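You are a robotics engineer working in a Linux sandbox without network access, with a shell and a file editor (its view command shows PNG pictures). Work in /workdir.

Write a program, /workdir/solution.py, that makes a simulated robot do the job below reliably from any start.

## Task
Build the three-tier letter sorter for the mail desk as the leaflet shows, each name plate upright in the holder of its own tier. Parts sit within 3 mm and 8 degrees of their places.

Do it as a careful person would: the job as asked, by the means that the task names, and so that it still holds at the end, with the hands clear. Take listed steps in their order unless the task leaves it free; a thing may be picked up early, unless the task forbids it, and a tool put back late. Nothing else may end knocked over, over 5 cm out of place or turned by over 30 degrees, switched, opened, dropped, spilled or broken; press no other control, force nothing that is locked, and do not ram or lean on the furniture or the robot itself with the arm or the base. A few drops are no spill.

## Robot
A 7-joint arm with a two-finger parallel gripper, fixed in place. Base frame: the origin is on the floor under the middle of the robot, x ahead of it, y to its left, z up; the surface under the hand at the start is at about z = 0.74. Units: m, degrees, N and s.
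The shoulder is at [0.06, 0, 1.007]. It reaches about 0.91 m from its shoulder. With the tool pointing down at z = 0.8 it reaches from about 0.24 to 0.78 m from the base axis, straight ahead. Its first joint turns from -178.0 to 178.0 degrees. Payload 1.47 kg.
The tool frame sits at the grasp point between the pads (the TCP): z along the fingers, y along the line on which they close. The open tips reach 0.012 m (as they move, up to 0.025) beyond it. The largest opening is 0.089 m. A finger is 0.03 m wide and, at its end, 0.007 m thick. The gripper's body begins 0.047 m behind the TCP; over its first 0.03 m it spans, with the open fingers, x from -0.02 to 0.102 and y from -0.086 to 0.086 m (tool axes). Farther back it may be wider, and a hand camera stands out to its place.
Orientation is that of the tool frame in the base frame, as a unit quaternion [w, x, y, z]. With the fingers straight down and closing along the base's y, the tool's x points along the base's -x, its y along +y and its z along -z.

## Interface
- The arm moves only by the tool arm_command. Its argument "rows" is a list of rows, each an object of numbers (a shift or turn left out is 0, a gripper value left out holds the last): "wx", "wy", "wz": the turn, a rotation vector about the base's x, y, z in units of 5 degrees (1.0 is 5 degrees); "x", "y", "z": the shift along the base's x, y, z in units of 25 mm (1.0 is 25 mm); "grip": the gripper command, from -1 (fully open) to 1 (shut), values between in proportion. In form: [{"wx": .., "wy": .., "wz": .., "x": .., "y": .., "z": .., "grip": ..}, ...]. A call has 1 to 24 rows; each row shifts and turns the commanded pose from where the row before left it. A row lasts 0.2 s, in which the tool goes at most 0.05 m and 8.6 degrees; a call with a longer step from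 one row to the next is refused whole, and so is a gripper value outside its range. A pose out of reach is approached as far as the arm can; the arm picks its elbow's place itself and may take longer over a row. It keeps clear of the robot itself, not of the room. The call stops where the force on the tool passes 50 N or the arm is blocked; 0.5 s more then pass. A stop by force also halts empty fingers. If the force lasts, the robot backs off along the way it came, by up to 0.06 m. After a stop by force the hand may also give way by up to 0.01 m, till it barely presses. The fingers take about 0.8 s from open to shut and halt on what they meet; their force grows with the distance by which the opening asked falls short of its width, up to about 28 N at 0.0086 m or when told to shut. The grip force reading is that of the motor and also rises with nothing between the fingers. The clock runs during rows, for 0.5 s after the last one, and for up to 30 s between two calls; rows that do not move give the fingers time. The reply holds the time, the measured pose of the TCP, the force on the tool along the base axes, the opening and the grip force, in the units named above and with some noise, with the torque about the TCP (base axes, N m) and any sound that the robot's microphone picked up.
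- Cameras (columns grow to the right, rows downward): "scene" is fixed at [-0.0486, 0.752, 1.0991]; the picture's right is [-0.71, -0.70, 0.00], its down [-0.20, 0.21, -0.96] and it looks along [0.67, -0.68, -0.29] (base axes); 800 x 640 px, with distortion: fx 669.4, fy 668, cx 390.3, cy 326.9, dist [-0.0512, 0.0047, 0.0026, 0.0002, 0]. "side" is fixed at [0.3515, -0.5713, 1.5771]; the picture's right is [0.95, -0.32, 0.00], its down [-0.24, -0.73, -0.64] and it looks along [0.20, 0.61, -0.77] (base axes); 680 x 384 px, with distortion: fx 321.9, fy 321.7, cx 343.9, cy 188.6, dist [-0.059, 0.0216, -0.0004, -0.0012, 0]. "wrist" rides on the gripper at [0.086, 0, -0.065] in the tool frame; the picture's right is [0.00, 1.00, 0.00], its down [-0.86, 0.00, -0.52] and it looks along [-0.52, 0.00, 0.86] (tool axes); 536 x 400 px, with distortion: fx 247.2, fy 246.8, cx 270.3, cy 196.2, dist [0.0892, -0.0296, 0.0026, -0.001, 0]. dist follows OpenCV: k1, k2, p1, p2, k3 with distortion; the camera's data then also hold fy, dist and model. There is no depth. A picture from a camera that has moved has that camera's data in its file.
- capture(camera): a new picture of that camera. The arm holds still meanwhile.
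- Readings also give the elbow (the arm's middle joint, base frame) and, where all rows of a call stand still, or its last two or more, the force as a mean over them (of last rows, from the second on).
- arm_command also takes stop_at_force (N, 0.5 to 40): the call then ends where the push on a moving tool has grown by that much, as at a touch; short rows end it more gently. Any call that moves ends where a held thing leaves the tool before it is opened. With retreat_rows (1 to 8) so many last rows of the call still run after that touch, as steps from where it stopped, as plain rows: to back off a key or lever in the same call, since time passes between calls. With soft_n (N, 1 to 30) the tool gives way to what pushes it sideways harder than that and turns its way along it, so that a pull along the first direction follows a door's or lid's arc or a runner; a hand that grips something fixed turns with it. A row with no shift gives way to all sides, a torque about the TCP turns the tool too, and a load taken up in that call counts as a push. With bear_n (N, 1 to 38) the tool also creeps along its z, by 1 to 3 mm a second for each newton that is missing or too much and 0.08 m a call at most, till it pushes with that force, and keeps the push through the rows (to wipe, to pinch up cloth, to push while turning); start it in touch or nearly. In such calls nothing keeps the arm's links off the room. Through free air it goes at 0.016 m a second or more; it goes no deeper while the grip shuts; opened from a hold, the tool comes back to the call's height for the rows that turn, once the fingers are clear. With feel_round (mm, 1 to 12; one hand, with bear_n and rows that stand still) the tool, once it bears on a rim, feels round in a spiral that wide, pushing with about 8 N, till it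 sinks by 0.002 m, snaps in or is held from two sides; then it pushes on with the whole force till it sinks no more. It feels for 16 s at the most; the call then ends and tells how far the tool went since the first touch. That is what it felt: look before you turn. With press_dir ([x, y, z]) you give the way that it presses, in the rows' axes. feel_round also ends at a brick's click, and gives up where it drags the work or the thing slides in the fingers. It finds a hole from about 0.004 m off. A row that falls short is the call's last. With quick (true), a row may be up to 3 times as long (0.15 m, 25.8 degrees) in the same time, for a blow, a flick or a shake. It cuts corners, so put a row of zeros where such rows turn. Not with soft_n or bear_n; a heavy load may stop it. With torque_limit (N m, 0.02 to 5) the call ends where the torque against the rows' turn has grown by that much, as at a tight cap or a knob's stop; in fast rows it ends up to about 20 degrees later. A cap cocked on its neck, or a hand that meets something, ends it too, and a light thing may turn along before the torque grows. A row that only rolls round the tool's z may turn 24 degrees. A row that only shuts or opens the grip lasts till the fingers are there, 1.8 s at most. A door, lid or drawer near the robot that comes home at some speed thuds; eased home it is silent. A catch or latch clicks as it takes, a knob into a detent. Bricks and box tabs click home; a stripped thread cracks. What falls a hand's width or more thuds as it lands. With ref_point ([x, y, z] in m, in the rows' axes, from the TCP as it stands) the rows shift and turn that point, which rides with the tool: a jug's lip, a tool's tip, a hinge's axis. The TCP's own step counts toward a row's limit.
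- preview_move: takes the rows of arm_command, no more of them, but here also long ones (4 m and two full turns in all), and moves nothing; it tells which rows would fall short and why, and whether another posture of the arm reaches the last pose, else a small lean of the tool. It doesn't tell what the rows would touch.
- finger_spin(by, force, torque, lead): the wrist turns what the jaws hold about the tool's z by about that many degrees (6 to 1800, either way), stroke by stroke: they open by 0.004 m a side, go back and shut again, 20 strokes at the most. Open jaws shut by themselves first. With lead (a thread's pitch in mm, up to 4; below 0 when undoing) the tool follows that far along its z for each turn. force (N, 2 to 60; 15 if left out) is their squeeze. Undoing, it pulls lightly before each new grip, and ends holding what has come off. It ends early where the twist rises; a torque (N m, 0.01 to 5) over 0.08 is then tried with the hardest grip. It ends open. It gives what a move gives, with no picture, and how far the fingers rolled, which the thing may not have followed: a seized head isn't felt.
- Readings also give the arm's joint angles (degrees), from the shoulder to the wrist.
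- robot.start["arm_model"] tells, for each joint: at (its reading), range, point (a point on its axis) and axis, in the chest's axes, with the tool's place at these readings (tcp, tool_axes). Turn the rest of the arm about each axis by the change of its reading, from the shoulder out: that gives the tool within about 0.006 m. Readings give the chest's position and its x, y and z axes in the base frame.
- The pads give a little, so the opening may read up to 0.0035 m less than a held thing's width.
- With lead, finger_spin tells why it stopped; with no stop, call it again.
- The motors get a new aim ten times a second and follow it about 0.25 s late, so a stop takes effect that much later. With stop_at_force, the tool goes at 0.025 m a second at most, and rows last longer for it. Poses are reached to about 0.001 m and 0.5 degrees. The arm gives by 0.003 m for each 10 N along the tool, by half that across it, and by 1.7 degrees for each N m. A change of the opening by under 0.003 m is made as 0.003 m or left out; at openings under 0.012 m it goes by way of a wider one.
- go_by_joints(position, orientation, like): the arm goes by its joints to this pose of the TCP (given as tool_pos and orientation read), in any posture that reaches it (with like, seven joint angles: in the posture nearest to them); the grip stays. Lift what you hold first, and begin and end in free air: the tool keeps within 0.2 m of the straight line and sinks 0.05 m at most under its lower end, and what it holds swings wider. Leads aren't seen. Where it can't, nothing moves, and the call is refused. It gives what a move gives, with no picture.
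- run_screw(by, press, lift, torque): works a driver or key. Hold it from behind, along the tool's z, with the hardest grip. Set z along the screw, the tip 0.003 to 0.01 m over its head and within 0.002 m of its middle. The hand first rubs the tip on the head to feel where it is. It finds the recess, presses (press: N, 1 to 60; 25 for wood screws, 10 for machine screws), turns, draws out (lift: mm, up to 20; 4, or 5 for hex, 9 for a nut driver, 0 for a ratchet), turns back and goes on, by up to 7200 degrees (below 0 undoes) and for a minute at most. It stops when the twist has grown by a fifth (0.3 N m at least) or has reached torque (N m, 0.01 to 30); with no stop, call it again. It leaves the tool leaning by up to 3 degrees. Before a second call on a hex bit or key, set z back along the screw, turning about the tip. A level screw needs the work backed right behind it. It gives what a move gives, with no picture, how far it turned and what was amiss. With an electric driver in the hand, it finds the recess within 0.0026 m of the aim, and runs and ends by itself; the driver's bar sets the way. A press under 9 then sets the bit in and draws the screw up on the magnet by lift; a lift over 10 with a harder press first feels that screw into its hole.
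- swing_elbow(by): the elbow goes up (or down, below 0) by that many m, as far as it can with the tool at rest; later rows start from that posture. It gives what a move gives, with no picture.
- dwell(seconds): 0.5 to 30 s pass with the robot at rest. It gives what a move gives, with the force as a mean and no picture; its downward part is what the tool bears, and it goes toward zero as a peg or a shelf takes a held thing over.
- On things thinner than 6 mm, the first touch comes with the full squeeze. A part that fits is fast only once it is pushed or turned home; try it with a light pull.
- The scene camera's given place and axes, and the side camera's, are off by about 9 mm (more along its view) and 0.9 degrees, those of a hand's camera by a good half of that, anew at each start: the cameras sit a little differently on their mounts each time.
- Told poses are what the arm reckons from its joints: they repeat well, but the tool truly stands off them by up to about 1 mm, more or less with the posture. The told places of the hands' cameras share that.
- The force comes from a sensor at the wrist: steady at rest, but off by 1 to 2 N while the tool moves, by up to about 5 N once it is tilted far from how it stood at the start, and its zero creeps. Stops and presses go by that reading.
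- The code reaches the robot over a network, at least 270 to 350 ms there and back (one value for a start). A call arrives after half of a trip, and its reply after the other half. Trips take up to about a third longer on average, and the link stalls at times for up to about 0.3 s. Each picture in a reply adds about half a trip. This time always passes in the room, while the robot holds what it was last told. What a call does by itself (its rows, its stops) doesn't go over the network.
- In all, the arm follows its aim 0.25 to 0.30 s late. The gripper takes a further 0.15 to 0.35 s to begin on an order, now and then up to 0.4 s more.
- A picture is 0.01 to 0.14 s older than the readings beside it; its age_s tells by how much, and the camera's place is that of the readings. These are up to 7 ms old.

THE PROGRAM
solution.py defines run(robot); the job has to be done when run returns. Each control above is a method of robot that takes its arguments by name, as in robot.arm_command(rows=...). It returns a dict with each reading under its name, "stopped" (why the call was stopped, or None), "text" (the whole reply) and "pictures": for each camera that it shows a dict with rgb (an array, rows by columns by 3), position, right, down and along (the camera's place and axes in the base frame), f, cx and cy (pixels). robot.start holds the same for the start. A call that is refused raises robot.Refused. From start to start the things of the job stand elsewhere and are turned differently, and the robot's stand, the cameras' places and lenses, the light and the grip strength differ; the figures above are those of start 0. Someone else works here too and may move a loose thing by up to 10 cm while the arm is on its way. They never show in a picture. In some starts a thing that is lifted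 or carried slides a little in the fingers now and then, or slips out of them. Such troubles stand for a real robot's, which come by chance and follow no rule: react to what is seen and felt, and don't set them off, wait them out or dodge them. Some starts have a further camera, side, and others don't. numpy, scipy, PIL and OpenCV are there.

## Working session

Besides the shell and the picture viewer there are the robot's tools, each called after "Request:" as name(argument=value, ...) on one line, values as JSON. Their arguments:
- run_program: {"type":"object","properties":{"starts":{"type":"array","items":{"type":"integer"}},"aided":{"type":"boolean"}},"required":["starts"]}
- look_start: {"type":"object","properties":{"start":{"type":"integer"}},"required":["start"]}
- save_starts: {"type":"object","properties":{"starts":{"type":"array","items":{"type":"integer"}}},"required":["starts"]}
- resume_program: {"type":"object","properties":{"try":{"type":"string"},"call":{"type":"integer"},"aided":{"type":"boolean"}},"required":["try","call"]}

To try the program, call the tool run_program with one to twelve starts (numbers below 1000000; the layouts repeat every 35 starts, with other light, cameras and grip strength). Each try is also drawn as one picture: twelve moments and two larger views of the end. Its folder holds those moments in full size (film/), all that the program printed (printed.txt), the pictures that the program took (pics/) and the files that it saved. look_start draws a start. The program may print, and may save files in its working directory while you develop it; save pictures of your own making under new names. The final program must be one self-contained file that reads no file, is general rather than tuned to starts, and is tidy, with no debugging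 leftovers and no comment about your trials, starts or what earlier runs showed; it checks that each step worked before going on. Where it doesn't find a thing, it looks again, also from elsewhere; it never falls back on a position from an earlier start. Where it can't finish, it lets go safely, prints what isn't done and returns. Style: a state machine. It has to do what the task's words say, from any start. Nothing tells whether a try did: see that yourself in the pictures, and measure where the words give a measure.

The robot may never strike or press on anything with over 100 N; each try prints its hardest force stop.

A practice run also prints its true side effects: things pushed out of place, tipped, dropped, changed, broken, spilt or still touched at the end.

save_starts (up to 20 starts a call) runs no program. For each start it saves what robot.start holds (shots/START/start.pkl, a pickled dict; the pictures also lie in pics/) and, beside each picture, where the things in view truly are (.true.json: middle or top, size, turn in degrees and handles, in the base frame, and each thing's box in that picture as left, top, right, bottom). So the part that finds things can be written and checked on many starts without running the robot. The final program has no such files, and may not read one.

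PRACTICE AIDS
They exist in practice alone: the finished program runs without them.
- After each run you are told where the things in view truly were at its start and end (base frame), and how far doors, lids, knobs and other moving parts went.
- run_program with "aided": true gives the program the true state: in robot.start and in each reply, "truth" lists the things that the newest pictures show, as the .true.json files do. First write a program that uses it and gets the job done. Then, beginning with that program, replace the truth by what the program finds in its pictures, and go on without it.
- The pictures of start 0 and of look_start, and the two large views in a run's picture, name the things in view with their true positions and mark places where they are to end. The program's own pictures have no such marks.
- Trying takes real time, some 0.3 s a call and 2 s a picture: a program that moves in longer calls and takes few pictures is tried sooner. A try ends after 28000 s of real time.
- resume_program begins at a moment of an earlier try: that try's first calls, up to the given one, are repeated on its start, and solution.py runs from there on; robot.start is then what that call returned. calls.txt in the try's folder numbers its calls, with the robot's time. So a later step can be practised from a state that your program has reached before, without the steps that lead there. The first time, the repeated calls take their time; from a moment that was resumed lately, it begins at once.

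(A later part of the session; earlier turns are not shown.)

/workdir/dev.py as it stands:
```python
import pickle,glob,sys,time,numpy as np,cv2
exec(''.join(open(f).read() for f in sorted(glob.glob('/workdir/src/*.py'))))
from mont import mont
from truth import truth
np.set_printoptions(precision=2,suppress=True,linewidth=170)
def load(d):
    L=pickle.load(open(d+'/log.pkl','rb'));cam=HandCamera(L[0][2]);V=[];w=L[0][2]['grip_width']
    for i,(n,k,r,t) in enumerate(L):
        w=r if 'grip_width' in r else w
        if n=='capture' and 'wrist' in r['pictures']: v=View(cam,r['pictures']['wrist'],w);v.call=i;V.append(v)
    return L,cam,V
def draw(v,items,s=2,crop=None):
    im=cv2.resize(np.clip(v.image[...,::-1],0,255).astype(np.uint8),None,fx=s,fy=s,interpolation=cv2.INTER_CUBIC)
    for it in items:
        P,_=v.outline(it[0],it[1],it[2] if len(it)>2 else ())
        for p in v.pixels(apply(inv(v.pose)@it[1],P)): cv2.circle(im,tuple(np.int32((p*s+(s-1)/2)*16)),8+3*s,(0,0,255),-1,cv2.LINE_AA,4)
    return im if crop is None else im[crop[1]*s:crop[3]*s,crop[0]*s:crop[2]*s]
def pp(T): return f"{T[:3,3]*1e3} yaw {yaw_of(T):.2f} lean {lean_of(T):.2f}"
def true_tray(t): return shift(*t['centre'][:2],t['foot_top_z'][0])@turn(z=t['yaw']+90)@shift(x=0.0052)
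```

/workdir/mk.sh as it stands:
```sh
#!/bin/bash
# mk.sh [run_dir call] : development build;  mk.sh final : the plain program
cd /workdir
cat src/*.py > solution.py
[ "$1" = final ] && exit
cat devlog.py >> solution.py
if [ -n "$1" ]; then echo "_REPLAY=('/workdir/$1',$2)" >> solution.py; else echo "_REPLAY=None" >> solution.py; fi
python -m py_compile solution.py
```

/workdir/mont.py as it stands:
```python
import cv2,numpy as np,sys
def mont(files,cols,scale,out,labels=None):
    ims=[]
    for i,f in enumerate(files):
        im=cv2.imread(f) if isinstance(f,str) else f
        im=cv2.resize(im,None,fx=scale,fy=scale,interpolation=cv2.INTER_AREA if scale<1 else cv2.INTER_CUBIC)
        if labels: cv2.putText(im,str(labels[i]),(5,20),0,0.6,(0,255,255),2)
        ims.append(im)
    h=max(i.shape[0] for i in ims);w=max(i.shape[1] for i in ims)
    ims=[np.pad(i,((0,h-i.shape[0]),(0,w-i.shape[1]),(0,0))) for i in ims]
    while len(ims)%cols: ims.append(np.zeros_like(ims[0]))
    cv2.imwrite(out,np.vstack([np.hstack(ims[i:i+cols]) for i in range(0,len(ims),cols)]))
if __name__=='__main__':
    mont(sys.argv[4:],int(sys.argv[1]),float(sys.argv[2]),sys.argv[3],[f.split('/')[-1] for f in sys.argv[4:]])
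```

```bash
cd /workdir; cat src/c_vision.py src/d_find.py
```

```text
# ---------------------------------------------------------------- pictures

def told_pose(picture):
    left, _, right = np.linalg.svd(np.array([picture["right"], picture["down"], picture["along"]], float).T)
    pose = shift(*picture["position"])
    pose[:3, :3] = left @ right
    return pose


def tool_pose(reply):
    w, x, y, z = reply["orientation"]
    return twist(np.r_[reply["tool_pos"], Rotation.from_quat([x, y, z, w]).as_rotvec()])


def sample(image, pixels, method=cv2.INTER_LINEAR):
    """Values of an image at a two-dimensional array of pixel positions."""
    return cv2.remap(image, pixels.astype(np.float32), None, method, borderMode=cv2.BORDER_CONSTANT)


def thin_edges(image, valid):
    """Edges one pixel wide; the two channels hold strength times the doubled direction."""
    gx, gy = (cv2.Sobel(image, cv2.CV_32F, *order, scale=1 / 8) for order in ((1, 0), (0, 1)))
    cos2, sin2 = (gx * gx - gy * gy).sum(2), (2 * gx * gy).sum(2)
    power = np.hypot(cos2, sin2) + 1e-6
    angle = 0.5 * np.arctan2(sin2, cos2)
    here = np.dstack(np.meshgrid(np.arange(image.shape[1]), np.arange(image.shape[0])))
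    across = np.dstack([np.cos(angle), np.sin(angle)])
    crest = (power >= sample(power, here + across)) & (power >= sample(power, here - across))
    return (np.dstack([cos2, sin2]) * (crest * valid / (power + 25))[..., None]).astype(np.float32)


def widen(edges, blur):
    return cv2.GaussianBlur(edges, (0, 0), blur) * np.float32(blur * np.sqrt(2 * np.pi))


def doubled(directions):
    x, y = directions[..., 0], directions[..., 1]
    return np.stack([x * x - y * y, 2 * x * y], -1)


class HandCamera:
    """The wrist camera's lens, its told mount on the tool and the measured error of that."""

    def __init__(self, start):
        picture = start["pictures"]["wrist"]
        self.mount = inv(tool_pose(start)) @ told_pose(picture)
        self.error = np.eye(4)
        self.focal = float(picture["f"])
        self.centre = np.array([picture["cx"], picture["cy"]], float)
        height, width = picture["rgb"].shape[:2]
        lens = np.array([[self.focal, 0, self.centre[0]],
                         [0, picture.get("fy", self.focal), self.centre[1]], [0, 0, 1]])
        self.pinhole = lens.copy()
        self.pinhole[1, 1] = self.focal
        self.lookup, _ = cv2.initUndistortRectifyMap(
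            lens, np.array(picture.get("dist", np.zeros(5)), float), None, self.pinhole, (width, height), cv2.CV_32FC2)
        self.valid = ((self.lookup > 3) & (self.lookup < (width - 4, height - 4))).all(2).astype(np.float32)


class View:
    """One picture of the wrist camera, freed of distortion."""

    def __init__(self, camera, picture, readings):
        self.camera = camera
        self.tool = told_pose(picture) @ inv(camera.mount)
        self.tool[:3, 3] = readings["tool_pos"]
        self.fingers = hand_shape(readings["grip_width"], with_body=False)
        smooth = cv2.GaussianBlur(np.asarray(picture["rgb"], np.float32), (0, 0), 0.55)
        self.image = cv2.remap(smooth, camera.lookup, None, cv2.INTER_CUBIC, borderMode=cv2.BORDER_REPLICATE)
        self._edges = {}

    @property
    def pose(self):
        return self.tool @ self.camera.mount @ self.camera.error

    def edges(self, blur):
        if blur not in self._edges:
            self._edges[blur] = (widen(self.edges(0), blur) if blur
                                 else thin_edges(cv2.GaussianBlur(self.image, (0, 0), 0.5), self.camera.valid))
        return self._edges[blur]

    def pixels(self, local):
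        """Where points given in the camera's frame appear."""
        return local[..., :2] / np.maximum(local[..., 2:], 0.01) * self.camera.focal + self.camera.centre

    def shows(self, points, screens=()):
        """Which points are in the picture and hidden by neither the fingers nor the (shape, pose) screens."""
        local = apply(inv(self.pose), points)
        shown = local[:, 2] > 0.02
        if shown.any():
            shown &= sample(self.camera.valid, self.pixels(local)[None])[0] > 0.99
        for shape, pose in [(self.fingers, self.tool), *screens]:
            back = inv(pose)
            shown[shown] = ~shape.hides(apply(back, self.pose[:3, 3]), apply(back, points[shown]))
        return shown

    def colours(self, points):
        return sample(self.image, self.pixels(apply(inv(self.pose), points))[None])[0]

    def outline(self, shape, pose, screens=()):
        """The visible edge points of a shape (in its own frame) and their normals in the picture."""
        points, tangents = shape.outline(apply(inv(pose), self.pose[:3, 3]))
        shown = self.shows(apply(pose, points), [(shape, pose), *screens])
        points, tangents, to_camera = points[shown], tangents[shown], inv(self.pose) @ pose
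        along = unit(self.pixels(apply(to_camera, points + 1e-4 * tangents)) - self.pixels(apply(to_camera, points)))
        return points, along[:, ::-1] * (-1, 1)

    def nearest_edges(self, pixels, normals, reach):
        """Offset along each normal to the likeliest edge, and a weight from 0 to 1 for it."""
        steps = span(2 * reach + 1.5, 0.5)
        rays = pixels[:, None] + steps[:, None] * normals[:, None]
        sideways = normals[:, None, ::-1] * (-1.2, 1.2)
        profile = sum(sample(self.image, rays + k * sideways, cv2.INTER_CUBIC) for k in (-1, 0, 1)) / 3
        slope, steps = np.linalg.norm(profile[:, 2:] - profile[:, :-2], axis=2), steps[2:-2]
        before, middle, after = slope[:, :-2], slope[:, 1:-1], slope[:, 2:]
        strength = np.where((middle > before) & (middle >= after), middle ** 2 / (middle ** 2 + 36), 0)
        best = np.arange(len(pixels)), (strength * np.exp(-0.5 * (steps / reach) ** 2)).argmax(1)
        bend = np.minimum(before[best] - 2 * middle[best] + after[best], -1e-6)
        return steps[best[1]] + np.clip(0.25 * (before[best] - after[best]) / bend, -0.5, 0.5), strength[best]

    def from_above(self, height, corner, size, cell):
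        """The picture laid onto a level plane, and where that is covered."""
        plane = np.array([[cell, 0, corner[0]], [0, cell, corner[1]], [0, 0, height], [0, 0, 1]])
        warp = self.camera.pinhole @ inv(self.pose)[:3] @ plane
        flags = cv2.INTER_LINEAR | cv2.WARP_INVERSE_MAP
        image, valid = (cv2.warpPerspective(layer, warp, size, flags=flags)
                        for layer in (self.image, self.camera.valid))
        depth = warp[2, 0] * np.arange(size[0]) + warp[2, 1] * np.arange(size[1])[:, None] + warp[2, 2]
        return image, cv2.erode(valid * (depth > 0), np.ones((3, 3)))


# ---------------------------------------------------------------- fitting shapes to pictures

class Match:
    """A shape's visible edge points in one view, each paired with an edge of the picture."""

    def __init__(self, view, shape, pose, screens, reach):
        self.view = view
        self.points, self.normals = view.outline(shape, pose, screens)
        self.targets, self.weights = np.zeros((0, 2)), np.zeros(0)
        if len(self.points):
            pixels = view.pixels(apply(inv(view.pose) @ pose, self.points))
            offsets, self.weights = view.nearest_edges(pixels, self.normals, reach)
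            self.targets = pixels + offsets[:, None] * self.normals

    def equations(self, pose, frame, tolerance):
        """Misses in pixels, their robust weights, and their slopes against twists of `frame` and the camera."""
        to_camera = inv(self.view.pose) @ pose
        local = apply(to_camera, self.points)
        misses = ((self.view.pixels(local) - self.targets) * self.normals).sum(1)
        pull = np.c_[self.normals, -(self.normals * local[:, :2]).sum(1) / local[:, 2]]
        pull *= self.view.camera.focal / local[:, 2:]
        inner = pull @ (to_camera @ frame)[:3, :3]
        return (misses, self.weights / (1 + (misses / tolerance) ** 2),
                np.c_[inner, np.cross(apply(inv(frame), self.points), inner)], -np.c_[pull, np.cross(local, pull)])


@dataclass
class Fit:
    pose: np.ndarray
    support: float
    count: int


def scan(views, shape, pose, twists, screens=(), blur=1.2, frame=np.eye(4)):
    """How well the pictures' edges agree with the shape after each twist of `frame` (0 to 1)."""
    moves = frame @ twist(twists) @ inv(frame)
    total, count = np.zeros(len(twists)), 0
    for view in views:
        points, normals = view.outline(shape, pose, screens)
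        if len(points):
            poses = (inv(view.pose) @ pose @ moves).astype(np.float32)
            local = points.astype(np.float32) @ poses[:, :3, :3].transpose(0, 2, 1) + poses[:, None, :3, 3]
            total += np.clip((sample(view.edges(blur), view.pixels(local)) * doubled(normals)).sum(2), -0.2, 1).sum(1)
            count += len(points)
    return total / max(count, 0.4 * len(views) * (len(shape.points) + 2 * len(shape.rod_points)))


def fit(views, shape, expected, errors, screens=(), start=None, frame=np.eye(4), reaches=(2.5, 1.6, 1.1)):
    """Refines a pose by its edges.  `errors` tells how far it may stray from `expected`, in `frame`."""
    pose = expected if start is None else start
    for reach in reaches:
        matches = [Match(view, shape, pose, screens, reach) for view in views]
        for _ in range(4):
            normal = np.diag(errors ** -2.0)
            right = normal @ untwist(inv(expected @ frame) @ pose @ frame)
            for match in matches:
                misses, weights, slopes, _ = match.equations(pose, frame, 0.45 * reach)
                normal = normal + 2 * (slopes.T * weights) @ slopes
                right = right + 2 * (slopes.T * weights) @ misses
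            pose = pose @ frame @ twist(-np.linalg.solve(normal, right)) @ inv(frame)
    weights = np.concatenate([match.equations(pose, frame, 1.0)[1] for match in matches])
    return Fit(pose, weights.sum() / max(len(weights), 1), len(weights))


def locate(views, shape, guess, errors, twists, screens=(), blur=1.2, frame=np.eye(4)):
    """Refines a guess, or the best place of a scan round it where that fits clearly better."""
    best = twists[scan(views, shape, guess, twists, screens, blur, frame).argmax()]
    near, far = (fit(views, shape, start, errors, screens, frame=frame)
                 for start in (guess, guess @ frame @ twist(best) @ inv(frame)))
    return far if far.support > near.support + 0.04 else near


def calibrate(camera, sightings, poses):
    """Solves for the camera's mounting error and returns the trays' poses.

    `sightings` holds (tray's colour, view, tray's pose in the camera's frame); `poses` the rough poses.
    """
    names = list(poses)
    errors = np.concatenate([spread(5, 5, 5, 1, 1, 1)] + [spread(50, 50, 1, 0.02, 0.02, 20)] * len(names))
    expected, poses = dict(poses), dict(poses)
    matches = [(name, Match(view, TRAY, view.pose @ seen, (), 1.1)) for name, view, seen in sightings]
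    for tolerance in (20, 10, 5, 3, 2, 1.5, 1, 1):
        normal = np.diag(errors ** -2.0)
        right = normal @ np.concatenate([untwist(camera.error)]
                                        + [untwist(inv(expected[name]) @ poses[name]) for name in names])
        for name, match in matches:
            misses, weights, of_tray, of_camera = match.equations(poses[name], np.eye(4), tolerance)
            slopes = np.c_[of_camera, of_tray]
            at = np.r_[0:6, np.arange(6) + 6 * (1 + names.index(name))]
            normal[np.ix_(at, at)] += 0.2 * (slopes.T * weights) @ slopes
            right[at] += 0.2 * (slopes.T * weights) @ misses
        steps = twist(-np.linalg.solve(normal, right).reshape(-1, 6))
        camera.error = camera.error @ steps[0]
        poses = {name: poses[name] @ step for name, step in zip(names, steps[1:])}
    return poses


# ---------------------------------------------------------------- finding things

FLAT = spread(6, 6, 6, 0.7, 0.7, 4)
UPRIGHT = spread(3, 3, 0.5, 0.2, 0.2, 0.01)
FLOOR_POINTS = grid(x=span(0.09, 0.015), y=span(0.06, 0.015), z=(4 * MM,))[:, :3]
WALL_POINTS = np.vstack([grid(x=span(0.09, 0.01), y=(-0.0828, 0.0828), z=(0.022,)),
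                         grid(x=(0.1168,), y=span(0.07, 0.01), z=(0.022,))])[:, :3]
PLATE_FACE = grid(x=span(0.026, 0.0065), z=(0.001, 0.007, 0.013))[:, :3]


def peaks(scores, radius, count):
    """Indices of the highest local maxima of a two-dimensional array."""
    tops = np.argwhere((scores == cv2.dilate(scores, np.ones((2 * radius + 1,) * 2))) & (scores > 0))
    return tops[np.argsort(-scores[tuple(tops.T)])[:count]]


def match_from_above(view, points, tangents, height, centre, reach, cell, yaws, count):
    """Level poses at which an outline in the plane `height` agrees best with the picture."""
    half = int(np.linalg.norm(points[:, :2], axis=1).max() / cell) + 2
    size = 2 * (int(reach / cell) + half) + 1
    corner = np.asarray(centre[:2]) - cell * (size // 2)
    edges = widen(thin_edges(*view.from_above(height, corner, (size, size), cell)), 1.2)
    scores = []
    for yaw in yaws:
        template = np.zeros((2 * half + 1, 2 * half + 1, 2), np.float32)
        columns, rows = np.round(apply(turn(z=yaw), points)[:, :2] / cell).astype(int).T + half
        np.add.at(template, (rows, columns), -doubled(apply(turn(z=yaw), tangents)))
        scores.append(cv2.matchTemplate(edges, template, cv2.TM_CCORR))
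    scores = np.array(scores)
    return [shift(*(corner + cell * (np.array([column, row]) + half)), height)
            @ turn(z=yaws[scores[:, row, column].argmax()]) for row, column in peaks(scores.max(0), 3, count)]


def median_colour(view, shape, pose, points):
    points = apply(pose, points)
    points = points[view.shows(points, [(shape, pose)])]
    return np.median(view.colours(points), axis=0) + 1 if len(points) >= 8 else None


def tray_colour(view, pose):
    """Judged by the walls, which unlike the floor catch no glare."""
    floor, walls = (median_colour(view, TRAY, pose, points) for points in (FLOOR_POINTS, WALL_POINTS))
    if floor is None or walls is None or floor[1] > 1.12 * floor[::2].mean() or floor[0] > 1.45 * floor[2]:
        return None
    if walls[2] > 1.5 * walls[0] and floor[2] > 1.15 * floor[0] and walls[2] > 1.2 * walls[1] + 3:
        return "blue"
    return "white" if walls.mean() > 0.4 * np.percentile(view.image[::4, ::4].mean(2), 97) else "black"


def find_trays(view, centre, reach, floor=BOARD_Z):
    """The best fit for each colour of tray whose middle lies within `reach` of `centre`."""
    rim = TRAY.points[:, 2] > 38 * MM
    guesses = [guess @ shift(z=-0.04) for guess in match_from_above(
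        view, TRAY.points[rim], TRAY.tangents[rim], floor + 38 * MM, centre, reach, 2.5 * MM, np.arange(0, 360, 3.0), 24)]
    found = {}
    for guess in [guess for guess in guesses if tray_colour(view, guess)][:10]:
        for flip in (0, 180):
            result = locate([view], TRAY, guess @ turn(z=flip), FLAT,
                            grid(span(0.006, 0.002), span(0.006, 0.002), span(0.012, 0.004), rz=span(2, 2)))
            colour = tray_colour(view, result.pose)
            if colour and result.count > 200 and result.support > (found[colour].support if colour in found else 0.58):
                found[colour] = result
    return found


def find_posts(views, shape, height, centre, reach, screens, count):
    """Likely places of an upright, round shape, the best first."""
    tile, cell = 21, 2.5 * MM
    middles = span(reach, tile * cell)
    offsets = (np.arange(tile) - tile // 2) * cell
    scores = np.block([[scan(views, shape, shift(centre[0] + x, centre[1] + y, height), grid(offsets, offsets),
                             screens).reshape(tile, tile) for y in middles] for x in middles])
    origin = np.asarray(centre[:2]) + middles[0] + offsets[0]
    return [shift(*(origin + cell * index), height) for index in peaks(scores.astype(np.float32), 6, count)]


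def tint(colours, name):
    """How clearly (0 to 1) colours are those of the red, yellow or green plate."""
    red, green, blue = np.moveaxis(np.log(np.maximum(colours, 0) + 12), -1, 0)
    margins = {"red": (red - green - 0.4, 0.45 - abs(green - blue)),
               "yellow": (green - blue - 0.55, 0.45 - abs(red - green - 0.25)),
               "green": (green - red - 0.08, green - blue - 0.35)}[name]
    return np.clip(np.minimum(*margins) / 0.15, 0, 1)


def tint_at(views, name, points):
    """Mean tint over the views at an array of points."""
    return np.mean([tint(sample(view.image, view.pixels(apply(inv(view.pose), points))), name) for view in views], 0)


def distinct(fits, least_count):
    """The poses of the convincing fits, one for each place, the best first."""
    poses = []
    for result in sorted(fits, key=lambda result: -result.support):
        if (result.support > 0.63 and result.count > least_count
                and all(np.linalg.norm(result.pose[:3, 3] - pose[:3, 3]) > 0.03 for pose in poses)):
            poses.append(result.pose)
    return poses


def find_risers(views, centre, reach, screens):
    """Poses of the risers that stand in sleeves."""
    places = find_posts(views, STORED_RISER, BOARD_Z + 38 * MM, centre, reach, screens, 14)
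    return distinct([fit(views, STORED_RISER, pose, UPRIGHT, screens) for pose in places], 90)


def find_hoops(views, centre, reach, screens):
    """Poses of the hoops that stand in sleeves; one visible leg is enough."""
    results = []
    for leg in find_posts(views, STORED_LEG, BOARD_Z + 2 * MM, centre, reach, screens, 16):
        swings, options = grid(rz=span(9, 1)), []
        for yaw in range(0, 360, 18):
            guess = leg @ turn(z=yaw) @ shift(x=0.085)
            scores = scan(views, STORED_HOOP, guess, swings, screens, frame=shift(x=-0.085))
            options.append((scores.max(), leg @ turn(z=yaw) @ twist(swings[scores.argmax()]) @ shift(x=0.085)))
        results.append(fit(views, STORED_HOOP, max(options, key=lambda option: option[0])[1],
                           spread(3, 3, 0.5, 0.5, 0.1, 2), screens))
    return distinct(results, 150)


def find_plates(views, centre, reach, screens, colour):
    """Poses of the plates of that colour that stand upright on a board."""
    cell, height = 3 * MM, BOARD_Z + 15 * MM
    steps = span(reach, cell)
    places = grid(centre[0] + steps, centre[1] + steps, (height + 8 * MM,))[:, :3].reshape(len(steps), -1, 3)
    votes = cv2.GaussianBlur(tint_at(views, colour, places).astype(np.float32) ** 2, (0, 0), 2.5)
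    offsets = grid(span(0.021, 0.0015), span(0.009, 0.0015), rz=(-3, 0, 3))
    results = []
    for i, j in peaks(votes, 8, 12):
        options = []
        for yaw in range(0, 180, 9):
            guess = shift(*places[i, j, :2], height) @ turn(z=yaw)
            poses = guess @ twist(offsets)
            faces = PLATE_FACE @ poses[:, :3, :3].transpose(0, 2, 1) + poses[:, None, :3, 3]
            scores = tint_at(views, colour, faces).mean(1) * scan(views, STANDING_PLATE, guess, offsets, screens)
            options.append((scores.max(), poses[scores.argmax()]))
        result = fit(views, STANDING_PLATE, max(options, key=lambda option: option[0])[1],
                     spread(2, 2, 0.5, 1, 0.2, 3), screens)
        if tint_at(views, colour, apply(result.pose, PLATE_FACE)[None]).mean() > 0.3:
            results.append(result)
    return distinct(results, 70)
```

```bash
cd /workdir; cat src/e_arm.py src/f_kit.py
```

```text
# ---------------------------------------------------------------- the arm

SHOULDER = np.array([0.06, 0.0, 1.007])
FULL_OPENING = 0.0888
FAST, STEADY, SLOW, CREEP = 45 * MM, 20 * MM, 4 * MM, 1.2 * MM  # the way gone in one row


def bearing(position):
    return np.degrees(np.arctan2(position[1] - SHOULDER[1], position[0] - SHOULDER[0]))


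def wrist_turn(pose):
    """Turn of the hand from the middle of the last joint's range."""
    return wrap(yaw_of(pose) - bearing(pose[:3, 3]))


def reach_margin(pose):
    """How much farther the wrist could go out or in; below zero the pose is out of reach."""
    axis = pose[:3, 2]
    flange = pose[:3, 3] - 0.247 * axis - SHOULDER
    outward = flange - (0, 0, 0.15)
    distance = np.linalg.norm(flange - 0.076 * unit(outward - (outward @ axis) * axis))
    return min(0.64 - distance, distance - 0.13)


def blend(start, goal, share):
    """A pose between two others, reached without winding the wrist past its ends."""
    position = start[:3, 3] + share * (goal[:3, 3] - start[:3, 3])
    yaw = bearing(position) + wrist_turn(start) + share * (wrist_turn(goal) - wrist_turn(start))
    first, last = (untwist(inv(hand_pose(pose[:3, 3], yaw_of(pose))) @ pose) for pose in (start, goal))
    return hand_pose(position, yaw) @ twist(first + share * (last - first))


def way_between(start, goal):
    """Shift and rotation vector along the base's axes."""
    return np.r_[goal[:3, 3] - start[:3, 3], untwist(goal @ inv(start))[3:]]


def moved(pose, way):
    result = twist(np.r_[0, 0, 0, way[3:]]) @ pose
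    result[:3, 3] = pose[:3, 3] + way[:3]
    return result


class Arm:
    """Moves the tool through poses and keeps its latest readings."""

    def __init__(self, robot):
        self.robot = robot
        self.reply = robot.start
        self.camera = HandCamera(robot.start)

    @property
    def pose(self):
        return tool_pose(self.reply)

    @property
    def height(self):
        return self.reply["tool_pos"][2]

    @property
    def opening(self):
        return self.reply["grip_width"]

    @property
    def force(self):
        return np.array(self.reply["ft_force"])

    def look(self):
        return View(self.camera, self.robot.capture(camera="wrist")["pictures"]["wrist"], self.reply)

    def move(self, *legs, opening=None, touch=None):
        """Runs (pose, pace) legs in straight lines.  True unless something stopped the tool."""
        rows, aims = [], [self.pose]
        for goal, pace in legs:
            way = way_between(aims[-1], goal)
            length = max(np.linalg.norm(way[:3]) / pace, np.degrees(np.linalg.norm(way[3:])) / min(8.4, 300 * pace))
            count = max(1, int(np.ceil(length - 1e-6)))
            values = np.r_[way[:3] / 0.025, np.degrees(way[3:]) / 5] / count
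            for _ in range(count):
                rows.append(dict(zip(("x", "y", "z", "wx", "wy", "wz"), values.tolist())))
                aims.append(moved(aims[-1], way / count))
        if opening is not None:
            rows[0]["grip"] = self._grip_value(opening)
        options = {"stop_at_force": touch} if touch else {}
        for first in range(0, len(rows), 24):
            self.reply = self.robot.arm_command(rows=rows[first:first + 24], **options)
            short = np.linalg.norm(aims[min(first + 24, len(rows))][:3, 3] - self.pose[:3, 3])
            if self.reply["stopped"] or short > 8 * MM:
                return False
        return True

    def rise(self, *stages, **options):
        """Goes straight up or down through (height over the present pose, pace) stages."""
        return self.move(*((shift(z=height) @ self.pose, pace) for height, pace in stages), **options)

    def align(self, goal, lever, tolerance):
        """Takes up what the joints fall short by, till points `lever` from the tool are in place.

        Short steps overshoot, since the joints stick and slip, so each is asked for only in part.
        """
        for _ in range(3):
            way = way_between(self.pose, goal)
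            off, turned = np.linalg.norm(way[:2]), lever * np.linalg.norm(way[3:])
            if max(off, turned) < tolerance:
                break
            way[:2] *= max(0.5, 1 - 0.4 * MM / max(off, 0.1 * MM))
            way[2] *= abs(way[2]) > MM
            way[3:] *= 0.7 * (turned > tolerance)
            self.move((moved(self.pose, way), SLOW), (moved(self.pose, way), SLOW))

    def wobble(self, drop, radius, touch):
        """Goes down in small circles, which lets a pin slide over a chamfer where it would stick."""
        count = max(12, int(drop / (0.3 * MM)))
        legs = []
        for row in range(1, count + 1):
            swing, angle = radius * min(1, row / 2, (count - row) / 2), row * np.pi / 3
            legs.append((shift(swing * np.cos(angle), swing * np.sin(angle), -drop * row / count) @ self.pose, SLOW))
        return self.move(*legs, touch=touch)

    def grip(self, opening):
        self.reply = self.robot.arm_command(rows=[{"grip": self._grip_value(opening)}])

    @staticmethod
    def _grip_value(opening):
        return float(np.clip(1 - 2 * opening / FULL_OPENING, -1, 1))

    def straighten(self, goal):
        """Goes to a pose in free air with the elbow over the arm, where reach and wrist range are largest."""
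        x, y, z, w = Rotation.from_matrix(goal[:3, :3]).as_quat().tolist()
        posture = [float(bearing(goal[:3, 3])), 10, 0, 105, 0, 70, float(-wrist_turn(goal))]
        self.reply = self.robot.go_by_joints(position=goal[:3, 3].tolist(), orientation=[w, x, y, z], like=posture)


# ---------------------------------------------------------------- the kit and the leaflet

@dataclass(eq=False)
class Kind:
    """How parts of one kind look and how they are handled."""
    shape: Shape
    stored: Shape       # together with what it stands in on the board
    width: float        # between the pads
    opening: float      # of the fingers before the grasp
    depth: float        # how far it goes into its seat
    chamfer: float      # how far it goes in before it is guided
    lever: float        # from the grip to the farthest pin or hole
    grips: list         # where the pads take it, x toward the camera
    pitches: tuple      # leans of the hand that still give a sound grip
    turns: tuple        # turns about the vertical that leave it the same
    play: np.ndarray    # how loosely its place in the fingers is known, in the tool's frame


ALL_ROUND = tuple(range(0, 360, 30))
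PLATES = Kind(PLATE, STANDING_PLATE, 3 * MM, 20 * MM, 9 * MM, 2 * MM, 0.03,
              [shift(z=13 * MM) @ turn(z=yaw) for yaw in (0, 180)], (0, 10, -10), (0, 180),
              spread(0.2, 0.4, 0.2, 0.1, 0.2, 0.05))
RISERS = Kind(RISER, STORED_RISER, 15 * MM, 35 * MM, 16 * MM, 4 * MM, 0.04,
              [shift(z=6 * MM) @ turn(z=yaw) for yaw in ALL_ROUND], (0, 10, 20, 30), ALL_ROUND,
              spread(0.5, 0.6, 0.5, 0.2, 0.5, 0.01))
HOOPS = Kind(HOOP, STORED_HOOP, 8 * MM, 30 * MM, 16 * MM, 4 * MM, 0.09,
             [shift(z=57 * MM) @ turn(z=yaw) for yaw in (0, 180)], (0, 10, -10), (0, 180),
             spread(0.5, 0.6, 0.5, 2, 0.5, 0.3))
TIERS = Kind(TRAY, TRAY, 3 * MM, 26 * MM, 16 * MM, 4 * MM, 0.12,
             [shift(y=y * MM, z=21 * MM) @ turn(z=yaw) for y in (84.5, -84.5) for yaw in (0, 180)], (0, 10, -10), (0,),
             spread(1, 0.6, 1, 3, 2, 0.5))
KINDS = {"plate": PLATES, "riser": RISERS, "hoop": HOOPS, "tier": TIERS}
PAD_CENTRE = 14 * MM  # beyond the TCP, with the fingers nearly shut


@dataclass(eq=False)
class Part:
    name: str
    pose: np.ndarray
    shape: Shape        # as it looks where it is; a tier's includes the small parts put into it
    placed: bool = False

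    @property
    def kind(self):
        return KINDS[self.name.split()[-1]]


@dataclass(eq=False)
class Step:
    name: str           # of the part to put in
    tier: str           # that takes it
    seat: np.ndarray    # in that tier's frame
    part: Part = None

    def __str__(self):
        return f"{self.name} onto the {self.tier}"


def leaflet_steps():
    steps = []
    for tier, plate, above in (("black", "red", "blue"), ("blue", "yellow", "white"), ("white", "green", None)):
        tier = f"{tier} tier"
        steps.append(Step(f"{plate} plate", tier, shift(-125.2 * MM, 0, 19 * MM) @ turn(z=90)))
        if above:
            steps += [Step("riser", tier, shift(x * MM, y * MM, 60 * MM)) for x, y in BOSSES]
            steps.append(Step(f"{above} tier", tier, shift(z=80 * MM)))
        else:
            steps += [Step("hoop", tier, shift(0, y * MM, 24 * MM)) for y in (94, -94)]
    return steps


class Room:
    """A map of the heights of all that stands on the table."""
    CELL, CORNER, SIZE = 4 * MM, np.array([-0.3, -0.9]), (350, 450)

    def __init__(self, parts, base):
        self.heights = np.full(self.SIZE, TABLE_Z, np.float32)
        for part in parts:
            points = apply(part.pose, part.shape.hull)
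            np.maximum.at(self.heights, self._cells(points), points[:, 2])
        if base is not None:
            self._add_leaflet(base)
        self._widened = {}

    def _cells(self, points):
        return tuple(np.clip((points[:, :2] - self.CORNER) // self.CELL, 0, np.array(self.SIZE) - 1).astype(int).T)

    def _add_leaflet(self, base):
        """The leaflet leans back from right behind the lowest tier."""
        x, y = (np.indices(self.SIZE) + 0.5) * self.CELL + self.CORNER[:, None, None]
        slope = TABLE_Z + np.clip(2.5 * (x - base[0, 3] - 0.13), 0, 0.25) * (abs(y - base[1, 3]) < 0.2)
        self.heights = np.maximum(self.heights, slope.astype(np.float32))

    def intrusion(self, points, margin):
        """How far each point lies under the top of anything within `margin` of it."""
        if margin not in self._widened:
            disc = cv2.getStructuringElement(cv2.MORPH_ELLIPSE, (2 * round(margin / self.CELL) + 1,) * 2)
            self._widened[margin] = cv2.dilate(self.heights, disc)
        return self._widened[margin][self._cells(points)] - points[:, 2]

    def strain(self, pose, hull):
        """How ill a tool pose suits the arm and the room; over 100 it cannot be used."""
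        points = apply(pose, hull)
        crowding = sum(weight * np.maximum(self.intrusion(points, margin), 0).sum()
                       for margin, weight in ((8 * MM, 300), (20 * MM, 10), (40 * MM, 1)))
        reach = min(reach_margin(pose), reach_margin(shift(z=0.06) @ pose))
        winding = abs(wrist_turn(pose))
        return crowding + (max(0, 0.03 - reach) / 0.003) ** 2 + winding / 90 + (max(0, winding - 135) / 3) ** 2
```

```bash
cd /workdir; cat src/g_task.py; cat devlog.py rp.py dry.py
```

```text
# ---------------------------------------------------------------- the state machine

class State(Enum):
    SURVEY = auto()
    CALIBRATE = auto()
    TAKE_STOCK = auto()
    CHOOSE = auto()
    SEARCH = auto()
    INSPECT = auto()
    GRASP = auto()
    AIM = auto()
    INSERT = auto()
    RELEASE = auto()
    VERIFY = auto()
    FINISH = auto()
    GIVE_UP = auto()
    DONE = auto()


SURVEY_Z = 1.13
LOWEST_TRAVEL_Z = 0.82
CONVINCING = 0.55


class Builder:
    def __init__(self, robot):
        self.arm = Arm(robot)
        self.steps = leaflet_steps()
        self.parts = []
        self.sightings = []
        self.part = None        # the one being worked on
        self.hold = None        # the tool's pose in that part's frame
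        self.holding = False
        self.attempts = 0
        self.trouble = ""

    def run(self):
        state = State.SURVEY
        while state is not State.DONE:
            state = getattr(self, state.name.lower())()

    # ------------------------------------------------------------ what is known

    @property
    def step(self):
        return next((step for step in self.steps if step.part is None), None)

    def named(self, name):
        return next((part for part in self.parts if part.name == name), None)

    def seat(self):
        return self.named(self.step.tier).pose @ self.step.seat

    def room(self, without=None):
        base = self.named("black tier")
        return Room([part for part in self.parts if part is not without], base and base.pose)

    def screens(self, without):
        return [(part.shape, part.pose) for part in self.parts if part is not without and part.kind is TIERS]

    def fail(self, trouble):
        self.trouble = trouble
        return State.GIVE_UP

    # ------------------------------------------------------------ moving and looking

    def travel(self, goal, opening=None):
        """Takes the hand, and what it holds, to a pose over everything on the way."""
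        start, hull, pace = self.arm.pose, hand_shape(max(self.arm.opening, opening or 0)).hull, FAST
        if self.holding:
            hull = np.vstack([hull, apply(inv(self.hold), self.part.shape.hull)])
            pace = STEADY if self.part.kind is TIERS else FAST
        count = int(max(np.linalg.norm(goal[:2, 3] - start[:2, 3]) / (0.8 * pace),
                        abs(wrist_turn(goal) - wrist_turn(start)) / min(7, 250 * pace)) + 0.7)
        legs = []
        if count:
            room = self.room(without=self.part if self.holding else None)
            path = [blend(start, goal, share) for share in np.linspace(0, 1, count + 1)]
            needed = []
            for pose in path:
                points = apply(pose, hull)
                lift = max(room.intrusion(points, 28 * MM).max() + 15 * MM, LOWEST_TRAVEL_Z - points[:, 2].min(), 0)
                needed.append(pose[2, 3] + lift)
            heights = np.minimum(np.maximum.accumulate(needed), np.maximum.accumulate(needed[::-1])[::-1])
            legs = [(shift(z=height - pose[2, 3]) @ pose, pace) for pose, height in zip(path, heights)]
        return self.arm.move(*legs, (goal, STEADY), (goal, STEADY), opening=opening)

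    def view_of(self, point, distance, yaw, pitch, opening=None):
        """A picture with `point` in its middle."""
        eye = hand_pose((0, 0, 0), yaw, pitch) @ self.arm.camera.mount
        self.travel(hand_pose(point - eye[:3, 3] - distance * eye[:3, 2], yaw, pitch), opening)
        return self.arm.look()

    def refit(self, part, view, screens=()):
        """Measures a standing part anew, near where it was.  True if it is there."""
        result = locate([view], part.shape, level(part.pose), spread(2, 2, 0.7, 0.2, 0.2, 2),
                        grid(span(0.006, 0.001), span(0.006, 0.001), rz=(0,) if part.kind is RISERS else span(2, 1)),
                        [*self.screens(part), *screens])
        if result.support > CONVINCING and result.count > 30:
            part.pose = result.pose
            return True
        return False

    def sight_tier(self, part, view):
        """Adds a picture of a tier to those that measure the camera's mounting."""
        result = locate([view], TRAY, part.pose, FLAT, grid(span(0.008, 0.002), span(0.008, 0.002), span(0.006, 0.003)))
        if result.support > CONVINCING:
            self.sightings.append((part.name, view, inv(view.pose) @ result.pose))
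            self.adjust_camera()
        return result.support > CONVINCING

    def adjust_camera(self):
        tiers = [part for part in self.parts if part.kind is TIERS]
        rough = {}
        for tier in tiers:
            rough[tier.name] = level(tier.pose)
            rough[tier.name][2, 3] = TABLE_Z if tier.name == "black tier" else BOARD_Z
        poses = calibrate(self.arm.camera, self.sightings, rough)
        for tier in tiers:
            tier.pose = poses[tier.name]

    # ------------------------------------------------------------ the states

    def survey(self):
        """Finds the three tiers from high above."""
        self.arm.rise((SURVEY_Z - self.arm.height, FAST))
        for number, (x, y) in enumerate([(0.5, 0.3), (0.52, 0.06), (0.5, -0.18), (0.38, -0.2), (0.38, 0.35), (0.6, 0.1)]):
            goal = hand_pose((x, y, SURVEY_Z), bearing((x, y)) / 2, 18)
            if number == 0:
                self.arm.straighten(goal)
            self.travel(goal)
            view = self.arm.look()
            for colour, result in find_trays(view, (x, y), 0.25).items():
                name = f"{colour} tier"
                if not self.named(name):
                    self.parts.append(Part(name, result.pose, TRAY))
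                self.sightings.append((name, view, inv(view.pose) @ result.pose))
            if number >= 2 and len(self.parts) == 3:
                self.adjust_camera()
                return State.TAKE_STOCK
        return self.fail("not all three tiers were found")

    def take_stock(self):
        """Finds the small parts on the boards beside the base tier."""
        base = self.named("black tier")
        for tier in (self.named("white tier"), self.named("blue tier")):
            side = np.sign(tier.pose[1, 3] - base.pose[1, 3])
            centre = tier.pose[:3, 3] + (-0.03, 0.05 * side, 0.02)
            views = [self.view_of(centre, 0.3, bearing(centre) + swing * side, 12) for swing in (-60, 60)]
            for view in views:
                self.sight_tier(tier, view)
            self.list_parts(views, centre, 0.27, {step.name for step in self.steps})
        return State.CALIBRATE

    def list_parts(self, views, centre, reach, names):
        for name in sorted(names):
            kind, place = KINDS[name.split()[-1]], (views, centre, reach, self.screens(None))
            if kind is TIERS:
                continue
            poses = (find_risers(*place) if kind is RISERS else find_hoops(*place) if kind is HOOPS
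                     else find_plates(*place, name.split()[0]))
            self.parts += [Part(name, pose, kind.stored) for pose in poses
                           if all(np.linalg.norm(pose[:3, 3] - part.pose[:3, 3]) > 0.02 for part in self.parts)]

    def calibrate(self):
        """Close pictures from opposite sides tell where the camera sits on the hand."""
        base = self.named("black tier")
        for yaw in (90, -90):
            self.sight_tier(base, self.view_of(base.pose[:3, 3] + (0, 0, 0.02), 0.19, yaw, 0))
        return State.CHOOSE

    def choose(self):
        """Picks the part for the leaflet's next step."""
        if self.step is None:
            return State.FINISH
        spare = [part for part in self.parts if part.name == self.step.name and not part.placed]
        if not spare:
            return State.SEARCH
        next_tier = self.named("blue tier" if self.step.tier == "black tier" else "white tier")
        self.part = min(spare, key=lambda part: np.linalg.norm(part.pose[:2, 3] - SHOULDER[:2])
                        + (np.linalg.norm(part.pose[:2, 3] - next_tier.pose[:2, 3]) > 0.3))
        return State.INSPECT

    def search(self):
        return self.fail(f"no {self.step.name} was found")

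    def place_options(self, room, hold):
        """(strain, tool pose) for each way round that the part may go into its seat."""
        kind = self.part.kind
        hull = hand_shape(kind.opening).hull
        poses = [self.seat() @ turn(z=yaw) @ hold for yaw in kind.turns]
        return [(room.strain(pose, hull), pose) for pose in poses]

    def inspect(self):
        """Plans a grasp that also suits the seat, and measures the part from right above it."""
        part, kind, room = self.part, self.part.kind, self.room(without=self.part)
        hull, options = hand_shape(kind.opening).hull, []
        for grip, pitch in itertools.product(kind.grips, kind.pitches):
            hold = grip @ hand_pose((0, 0, 0), 0, pitch) @ shift(z=-PAD_CENTRE)
            options.append((room.strain(level(part.pose) @ hold, hull) + abs(pitch) / 4
                            + min(strain for strain, _ in self.place_options(room, hold)), hold))
        _, self.hold = min(options, key=lambda option: option[0])
        before = part.pose
        self.travel(shift(z=0.05) @ level(part.pose) @ self.hold, kind.opening)
        if not self.refit(part, self.arm.look()):
            self.parts.remove(part)
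            return State.SEARCH
        return State.INSPECT if np.linalg.norm(part.pose[:3, 3] - before[:3, 3]) > 5 * MM else State.GRASP

    def grasp(self):
        arm, part, kind = self.arm, self.part, self.part.kind
        goal = level(part.pose) @ self.hold
        if not arm.move((shift(z=0.04) @ goal, STEADY), (goal, 5 * MM), touch=8):
            return self.fail(f"the fingers did not get round the {part.name}")
        arm.align(goal, 0.03, 1 * MM)
        arm.grip(0)
        if abs(arm.opening - kind.width) > 2 * MM:
            return self.fail(f"the {part.name} is not in the fingers")
        measured = untwist(inv(self.hold) @ inv(level(part.pose)) @ arm.pose)
        self.hold = self.hold @ twist(measured * (1, 0, 1, 0, 1, 0))
        self.holding, part.shape = True, kind.shape
        arm.rise((4 * MM, SLOW), (25 * MM, 2 * SLOW))
        return State.AIM

    def aim(self):
        """Brings the part over its seat, and measures both it and the seat in one picture."""
        arm, part, kind, tier = self.arm, self.part, self.part.kind, self.named(self.step.tier)
        _, goal = min(self.place_options(self.room(without=part), self.hold), key=lambda option: option[0])
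        inward = (0.08 if kind is TIERS else 0.03) * unit((tier.pose - goal)[:3, 3] * (1, 1, 0))
        self.travel(shift(*(np.array([0, 0, kind.depth + 0.015]) + inward)) @ goal)
        if arm.opening < kind.width - 2 * MM:
            return self.fail(f"the {part.name} left the fingers")
        view = arm.look()
        slides = grid(y=span(0.001, 0.0005), ry=span(3, 0.5) if kind is TIERS else (0,),
                      rx=span(6, 0.5) if kind in (TIERS, HOOPS) else (0,))
        result = locate([view], part.shape, view.tool @ inv(self.hold), kind.play, slides, frame=self.hold)
        self.hold, part.pose = inv(result.pose) @ view.tool, result.pose
        if not self.refit(tier, view, [(part.shape, part.pose)]):
            return self.fail(f"the {tier.name} has moved")
        return State.INSERT

    def insert(self):
        arm, kind = self.arm, self.part.kind
        goal = min((self.seat() @ turn(z=yaw) @ self.hold for yaw in kind.turns),
                   key=lambda pose: np.linalg.norm(way_between(arm.pose, pose)))
        entry = shift(z=kind.depth + 2 * MM) @ goal
        arm.move((shift(z=6 * MM) @ entry, 2 * SLOW), (entry, SLOW), (entry, SLOW))
        arm.align(entry, kind.lever, 0.7 * MM)
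        bottom, unloaded = goal[2, 3], arm.force
        guided = bottom + kind.depth - kind.chamfer
        for radius in (0.8 * MM, 1.2 * MM, 1.2 * MM, 1.6 * MM):
            arm.wobble(min(max(arm.height - guided + 2 * MM, 3 * MM), arm.height - bottom), radius, touch=10)
            if arm.height < guided - MM:
                drop = arm.height - bottom
                arm.rise((min(0, 2 * MM - drop), 2 * CREEP), (-drop - MM, CREEP), touch=6)
                if arm.height < bottom + 2 * MM:
                    return State.RELEASE
            push = (arm.force - unloaded) * (1, 1, 0)
            nudge = 0.7 * MM * unit(push) * (np.linalg.norm(push) > 0.8)
            arm.move((shift(*nudge) @ shift(z=2.5 * MM) @ arm.pose, SLOW))
        self.attempts += 1
        arm.rise((entry[2, 3] + 0.012 - arm.height, SLOW))
        return State.AIM if self.attempts < 3 else self.fail(f"the {self.part.name} did not go in")

    def release(self):
        arm = self.arm
        arm.grip(self.part.kind.opening)
        self.holding, self.part.pose = False, arm.pose @ inv(self.hold)
        arm.rise((0.05, STEADY), (0.05, STEADY))
        return State.VERIFY

    def verify(self):
        part, tier, view = self.part, self.named(self.step.tier), self.arm.look()
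        part.pose = self.seat()
        self.refit(part, view)
        part.placed, step, self.attempts = True, self.step, 0
        step.part = part
        if part.kind is not TIERS:
            tier.shape = tier.shape.joined(part.shape, step.seat)
            self.parts.remove(part)
        return State.CHOOSE

    def finish(self):
        self.arm.rise((SURVEY_Z - self.arm.height, FAST))
        print("The letter sorter is built.")
        return State.DONE

    def give_up(self):
        print(f"Stopped: {self.trouble}. Not done: " + f"{self.step} and all that follows it.")
        return State.DONE


def run(robot):
    Builder(robot).run()


import pickle as _pk, time as _tm, sys as _sys
_TRACE = []
def _note(*a): _TRACE.append(' '.join(str(x) for x in a))
def _f(v, k=1): return np.array2string(np.asarray(v) * k, precision=1, suppress_small=True, max_line_width=200)
_U = np.array([1e3, 1e3, 1e3, 57.3, 57.3, 57.3])
class _Logged:
    def __init__(s, robot, replay=None, upto=0):
        s._r = robot; s.replay = replay; s.upto = upto; s.start = replay[0][2] if replay else robot.start
        s.Refused = robot.Refused if robot else RuntimeError; s.log = [('start', {}, s.start, 0)]; s.t0 = _tm.time()
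    def __getattr__(s, name):
        def call(**k):
            n = len(s.log)
            if n <= s.upto:
                assert s.replay[n][0] == name, (n, name, s.replay[n][0])
                k, r = s.replay[n][1:3]
            elif s._r is None: raise StopIteration
            else: r = getattr(s._r, name)(**k)
            s.log.append((name, k, r, _tm.time() - s.t0))
            if name == 'capture': _note(f'  #{n} capture')
            else: _note(f'  #{n}', name[:5], len(k.get('rows', ())), 't', r['t'], _f(r['tool_pos'], 1e3), 'F', r['ft_force'], 'w', round(r['grip_width'] * 1e3, 1), 'j3', r['joint angles'][2], (r['stopped'] or '')[:70])
            return r
        return call
_locate = locate
def locate(views, shape, guess, errors, twists, screens=(), blur=1.2, frame=np.eye(4)):
    r = _locate(views, shape, guess, errors, twists, screens, blur, frame)
    who = _sys._getframe(1).f_code.co_name
    if who != 'find_trays':
        _note(f'    {who} n={r.count} s={r.support:.2f} d', _f(untwist(inv(guess @ frame) @ r.pose @ frame) * _U), 'at', _f(r.pose[:3, 3], 1e3), round(yaw_of(r.pose), 1))
        _FITS.append((who, len(_ROBOT[0].log) - 1, views, shape, guess, r, screens))
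    return r
_FITS, _ROBOT, _B = [], [None], [None]
def _wrap_state(name):
    f = getattr(Builder, name)
    def g(self):
        _B[0] = self; _note(name.upper(), self.step, f'[after call {len(_ROBOT[0].log) - 1}]'); return f(self)
    setattr(Builder, name, g)
for _s in State:
    if _s is not State.DONE: _wrap_state(_s.name.lower())
_run = run
def run(robot):
    _ROBOT[0] = r = _Logged(robot, _pk.load(open(_REPLAY[0] + '/log.pkl', 'rb')), _REPLAY[1]) if _REPLAY else _Logged(robot)
    try:
        _run(r)
    finally:
        _pk.dump(r.log, open('log.pkl', 'wb')); open('trace.txt', 'w').write('\n'.join(_TRACE) + '\n')
"""offline replay of a logged run with the present code"""
import io,contextlib,sys,glob,pickle,numpy as np,cv2
exec(''.join(open(f).read() for f in sorted(glob.glob('/workdir/src/*.py')))+open('/workdir/devlog.py').read())
from mont import mont
np.set_printoptions(precision=2,suppress=True,linewidth=170)
FITS=_FITS;TRACE=_TRACE;U=_U
def replay(d,upto=None):
    L=pickle.load(open(d+'/log.pkl','rb'));_TRACE.clear();_FITS.clear()
    _ROBOT[0]=r=_Logged(None,L,upto or len(L)-1)
    try:
        with contextlib.redirect_stdout(io.StringIO()): _run(r)
    except (StopIteration,AssertionError) as e: print('replay ends',repr(e))
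    return L,_B[0]
def draw(v,items,s=2,crop=None):
    im=cv2.resize(np.clip(v.image[...,::-1],0,255).astype(np.uint8),None,fx=s,fy=s,interpolation=cv2.INTER_CUBIC)
    for it,col in zip(items,[(0,0,255),(0,255,0),(255,255,0)]*9):
        P,_=v.outline(it[0],it[1],it[2] if len(it)>2 else ())
        for p in v.pixels(apply(inv(v.pose)@it[1],P)): cv2.circle(im,tuple(np.int32((p*s+(s-1)/2)*16)),8+3*s,col,-1,cv2.LINE_AA,4)
    return im if crop is None else im[crop[1]*s:crop[3]*s,crop[0]*s:crop[2]*s]
def show(call,s=2,crop=None):
    F=[f for f in _FITS if f[1]==call];return draw(F[0][2][-1],[(f[3],f[5].pose,f[6]) for f in F],s,crop)
if __name__=='__main__':
    replay(sys.argv[1],max(map(int,sys.argv[3:]))+1);ims=[show(int(c),int(sys.argv[2])) for c in sys.argv[3:]];mont(ims,min(2,len(ims)),1,'v/a.png',sys.argv[3:])
from dev import *
class Fake:
    def __init__(s,st): s.start=st; s.T=tool_pose(st); s.w=0.0888; s.t=0; s.minreach=1; s.maxturn=0
    def rep(s):
        x,y,z,w=Rotation.from_matrix(s.T[:3,:3]).as_quat()
        return dict(tool_pos=s.T[:3,3].tolist(),orientation=[w,x,y,z],grip_width=s.w,stopped=None,ft_force=[0,0,0],**{'joint angles':[0]*7})
    def arm_command(s,rows,**k):
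        assert 1<=len(rows)<=24
        for r in rows:
            v=np.r_[[r.get(a,0)*.025 for a in'xyz'],np.radians([r.get('w'+a,0)*5 for a in'xyz'])]
            assert np.linalg.norm(v[:3])<=.05 and np.linalg.norm(v[3:])<=np.radians(8.6)
            s.T=moved(s.T,v); s.minreach=min(s.minreach,reach_margin(s.T)); s.maxturn=max(s.maxturn,abs(wrist_turn(s.T)))
            if 'grip' in r: s.w=(1-r['grip'])/2*.0888 if r['grip']<1 else s.b.part.kind.width
        s.t+=.2*len(rows)+.9
        return s.rep()
def locate(views,shape,guess,*a,**k): return Fit(guess,.8,200)
import dev; dev.locate=locate
class VV: pass
def setup(s):
    st=pickle.load(open(f'shots/{s}/start.pkl','rb'));F=Fake(st);F.T=hand_pose((.5,.1,1.1),0);st.update(F.rep());b=Builder(F);F.b=b
    def look(): v=VV();v.tool=F.T;return v
    b.arm.look=look
    for t in truth(s):
        n=t['name'].split();c=t['centre']
        if n[-1]=='tier': P=Part(n[0]+' tier',true_tray(t),TRAY)
        elif n[-1]=='riser': P=Part('riser',shift(*c),STORED_RISER)
        elif n[-1]=='hoop': P=Part('hoop',shift(*c[:2],.75)@turn(z=t['yaw']+90),STORED_HOOP)
        else: P=Part(n[0]+' plate',shift(*c)@turn(z=t['yaw']+(90 if t['size'][0]<.01 else 0)),STANDING_PLATE)
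        b.parts.append(P)
    return F,b
if __name__=='__main__':
  for s in map(int,sys.argv[1:]):
    F,b=setup(s);state=State.CHOOSE;out=[];t0=time.time()
    while state is not State.DONE and state is not State.FINISH:
        if state in(State.GRASP,State.INSERT):
            T=b.arm.pose;T=shift(z=-.05 if state is State.GRASP else -.015-b.part.kind.depth)@T
            out.append((b.part.name[:1]+b.part.name.split()[-1][0]+':' if state is State.GRASP else '>')+f"{yaw_of(T):.0f}"+(f"/{lean_of(T):.0f}" if lean_of(T)>1 and state is State.GRASP else '')+(f"({x:.0f})" if (x:=b.room(b.part).strain(T,hand_shape(b.part.kind.opening).hull))>8 else ''))
        state=getattr(b,state.name.lower())()
    print(s,len(truth(s)),f"t{F.t:.0f} cpu{time.time()-t0:.0f} r{F.minreach*1e3:.0f} w{F.maxturn:.0f}",' '.join(out).replace(' >','>'))
```

```bash
cd /workdir; ./mk.sh; tail -1 solution.py; ls runs/015_start39 runs/015_start39/film; cat summ.py; head -c 1500 runs/015_start39/*.txt | head -80
```

```text
_REPLAY=None
runs/015_start39:
calls.txt
film
film.png
log.pkl
pics
printed.txt
solution.py
trace.txt

runs/015_start39/film:
00_0s.png
01_27s.png
02_55s.png
03_84s.png
04_113s.png
05_142s.png
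06_183s.png
07_231s.png
08_295s.png
09_372s.png
10_479s.png
11_586s.png
import json,pickle,glob,os
for s in range(35):
    d=pickle.load(open(f'shots/{s}/start.pkl','rb'))
    T={}
    for c in d['pictures']:
        for t in json.load(open(f'shots/{s}/pics/000_{c}.true.json'))['things']:
            T[(t['name'],tuple(t['centre']))]=t
    print(s,list(d['pictures']),d['tool_pos'],'f',d['pictures']['wrist']['f'],d['pictures']['wrist']['rgb'].shape,len(T))
    print('   ',' | '.join(f"{t['name'].split()[0]} {t['centre']} {t['yaw']}" for k,t in sorted(T.items()) if 'letter' in t['name']))
==> runs/015_start39/calls.txt <==
1 1.3 s arm_command
2 5.6 s go_by_joints
3 6.8 s arm_command
4 7.1 s capture
5 11.8 s arm_command
6 12.1 s capture
7 16.8 s arm_command
8 17.1 s capture
9 21.8 s arm_command
10 22.0 s capture
11 27.1 s arm_command
12 27.4 s capture
13 36.2 s arm_command
14 36.5 s capture
15 41.5 s arm_command
16 41.8 s capture
17 49.2 s arm_command
18 49.5 s capture
19 55.4 s arm_command
20 57.3 s arm_command
21 57.6 s capture
22 64.5 s arm_command
23 68.0 s arm_command
24 68.3 s capture
25 71.3 s arm_command
26 73.0 s arm_command
27 74.7 s arm_command
28 79.2 s arm_command
29 79.5 s capture
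30 82.0 s arm_command
31 83.2 s arm_command
32 84.4 s arm_command
33 89.2 s arm_command
34 91.0 s arm_command
35 92.4 s arm_command
36 94.1 s arm_command
37 94.4 s capture
38 99.5 s arm_command
39 99.8 s capture
40 102.8 s arm_command
41 104.4 s arm_command
42 106.1 s arm_command
43 110.0 s arm_command
44 110.3 s capture
45 112.7 s arm_command
46 114.0 s arm_command
47 119.6 s arm_command
48 121.2 s arm_command
49 123.5 s arm_command
50 125.0 s arm_command
51 126.7 s arm_command
52 127.0 s capture
53 130.9 s arm_command
54 131.2 s capture
55 134.2 s arm_command
56 135.8 s arm_command
57 137.5 s arm_command
58 142.1 s arm_command
59 142.4 s capture
60 144.9 s arm_command
61 150.5 s arm_command
62 152.5 s arm_command
63 154.8 s arm_command
64 156.4 s arm_command
65 158.0 s arm_command
66 158.3 s capture
67 163.1 s arm_command
68 163.4 s capture
69 166.5 s arm_command
70 168.2 s arm_command
71 169.8 s arm_co
==> runs/015_start39/printed.txt <==
The letter sorter is built.

==> runs/015_start39/trace.txt <==
SURVEY red plate onto the black tier [after call 0]
  #1 arm_c 3 t 1.3 [ 399.7  232.6 1130.3] F [0.0, 0.1, -0.3] w 88.8 j3 -12.4 
  #2 go_by 0 t 5.6 [ 500.6  300.2 1129.8] F [0.1, -0.1, -0.1] w 88.8 j3 -0.5 
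  #3 arm_c 2 t 6.8 [ 499.2  299.7 1130.8] F [0.3, -0.2, -0.1] w 88.8 j3 -0.5 
```

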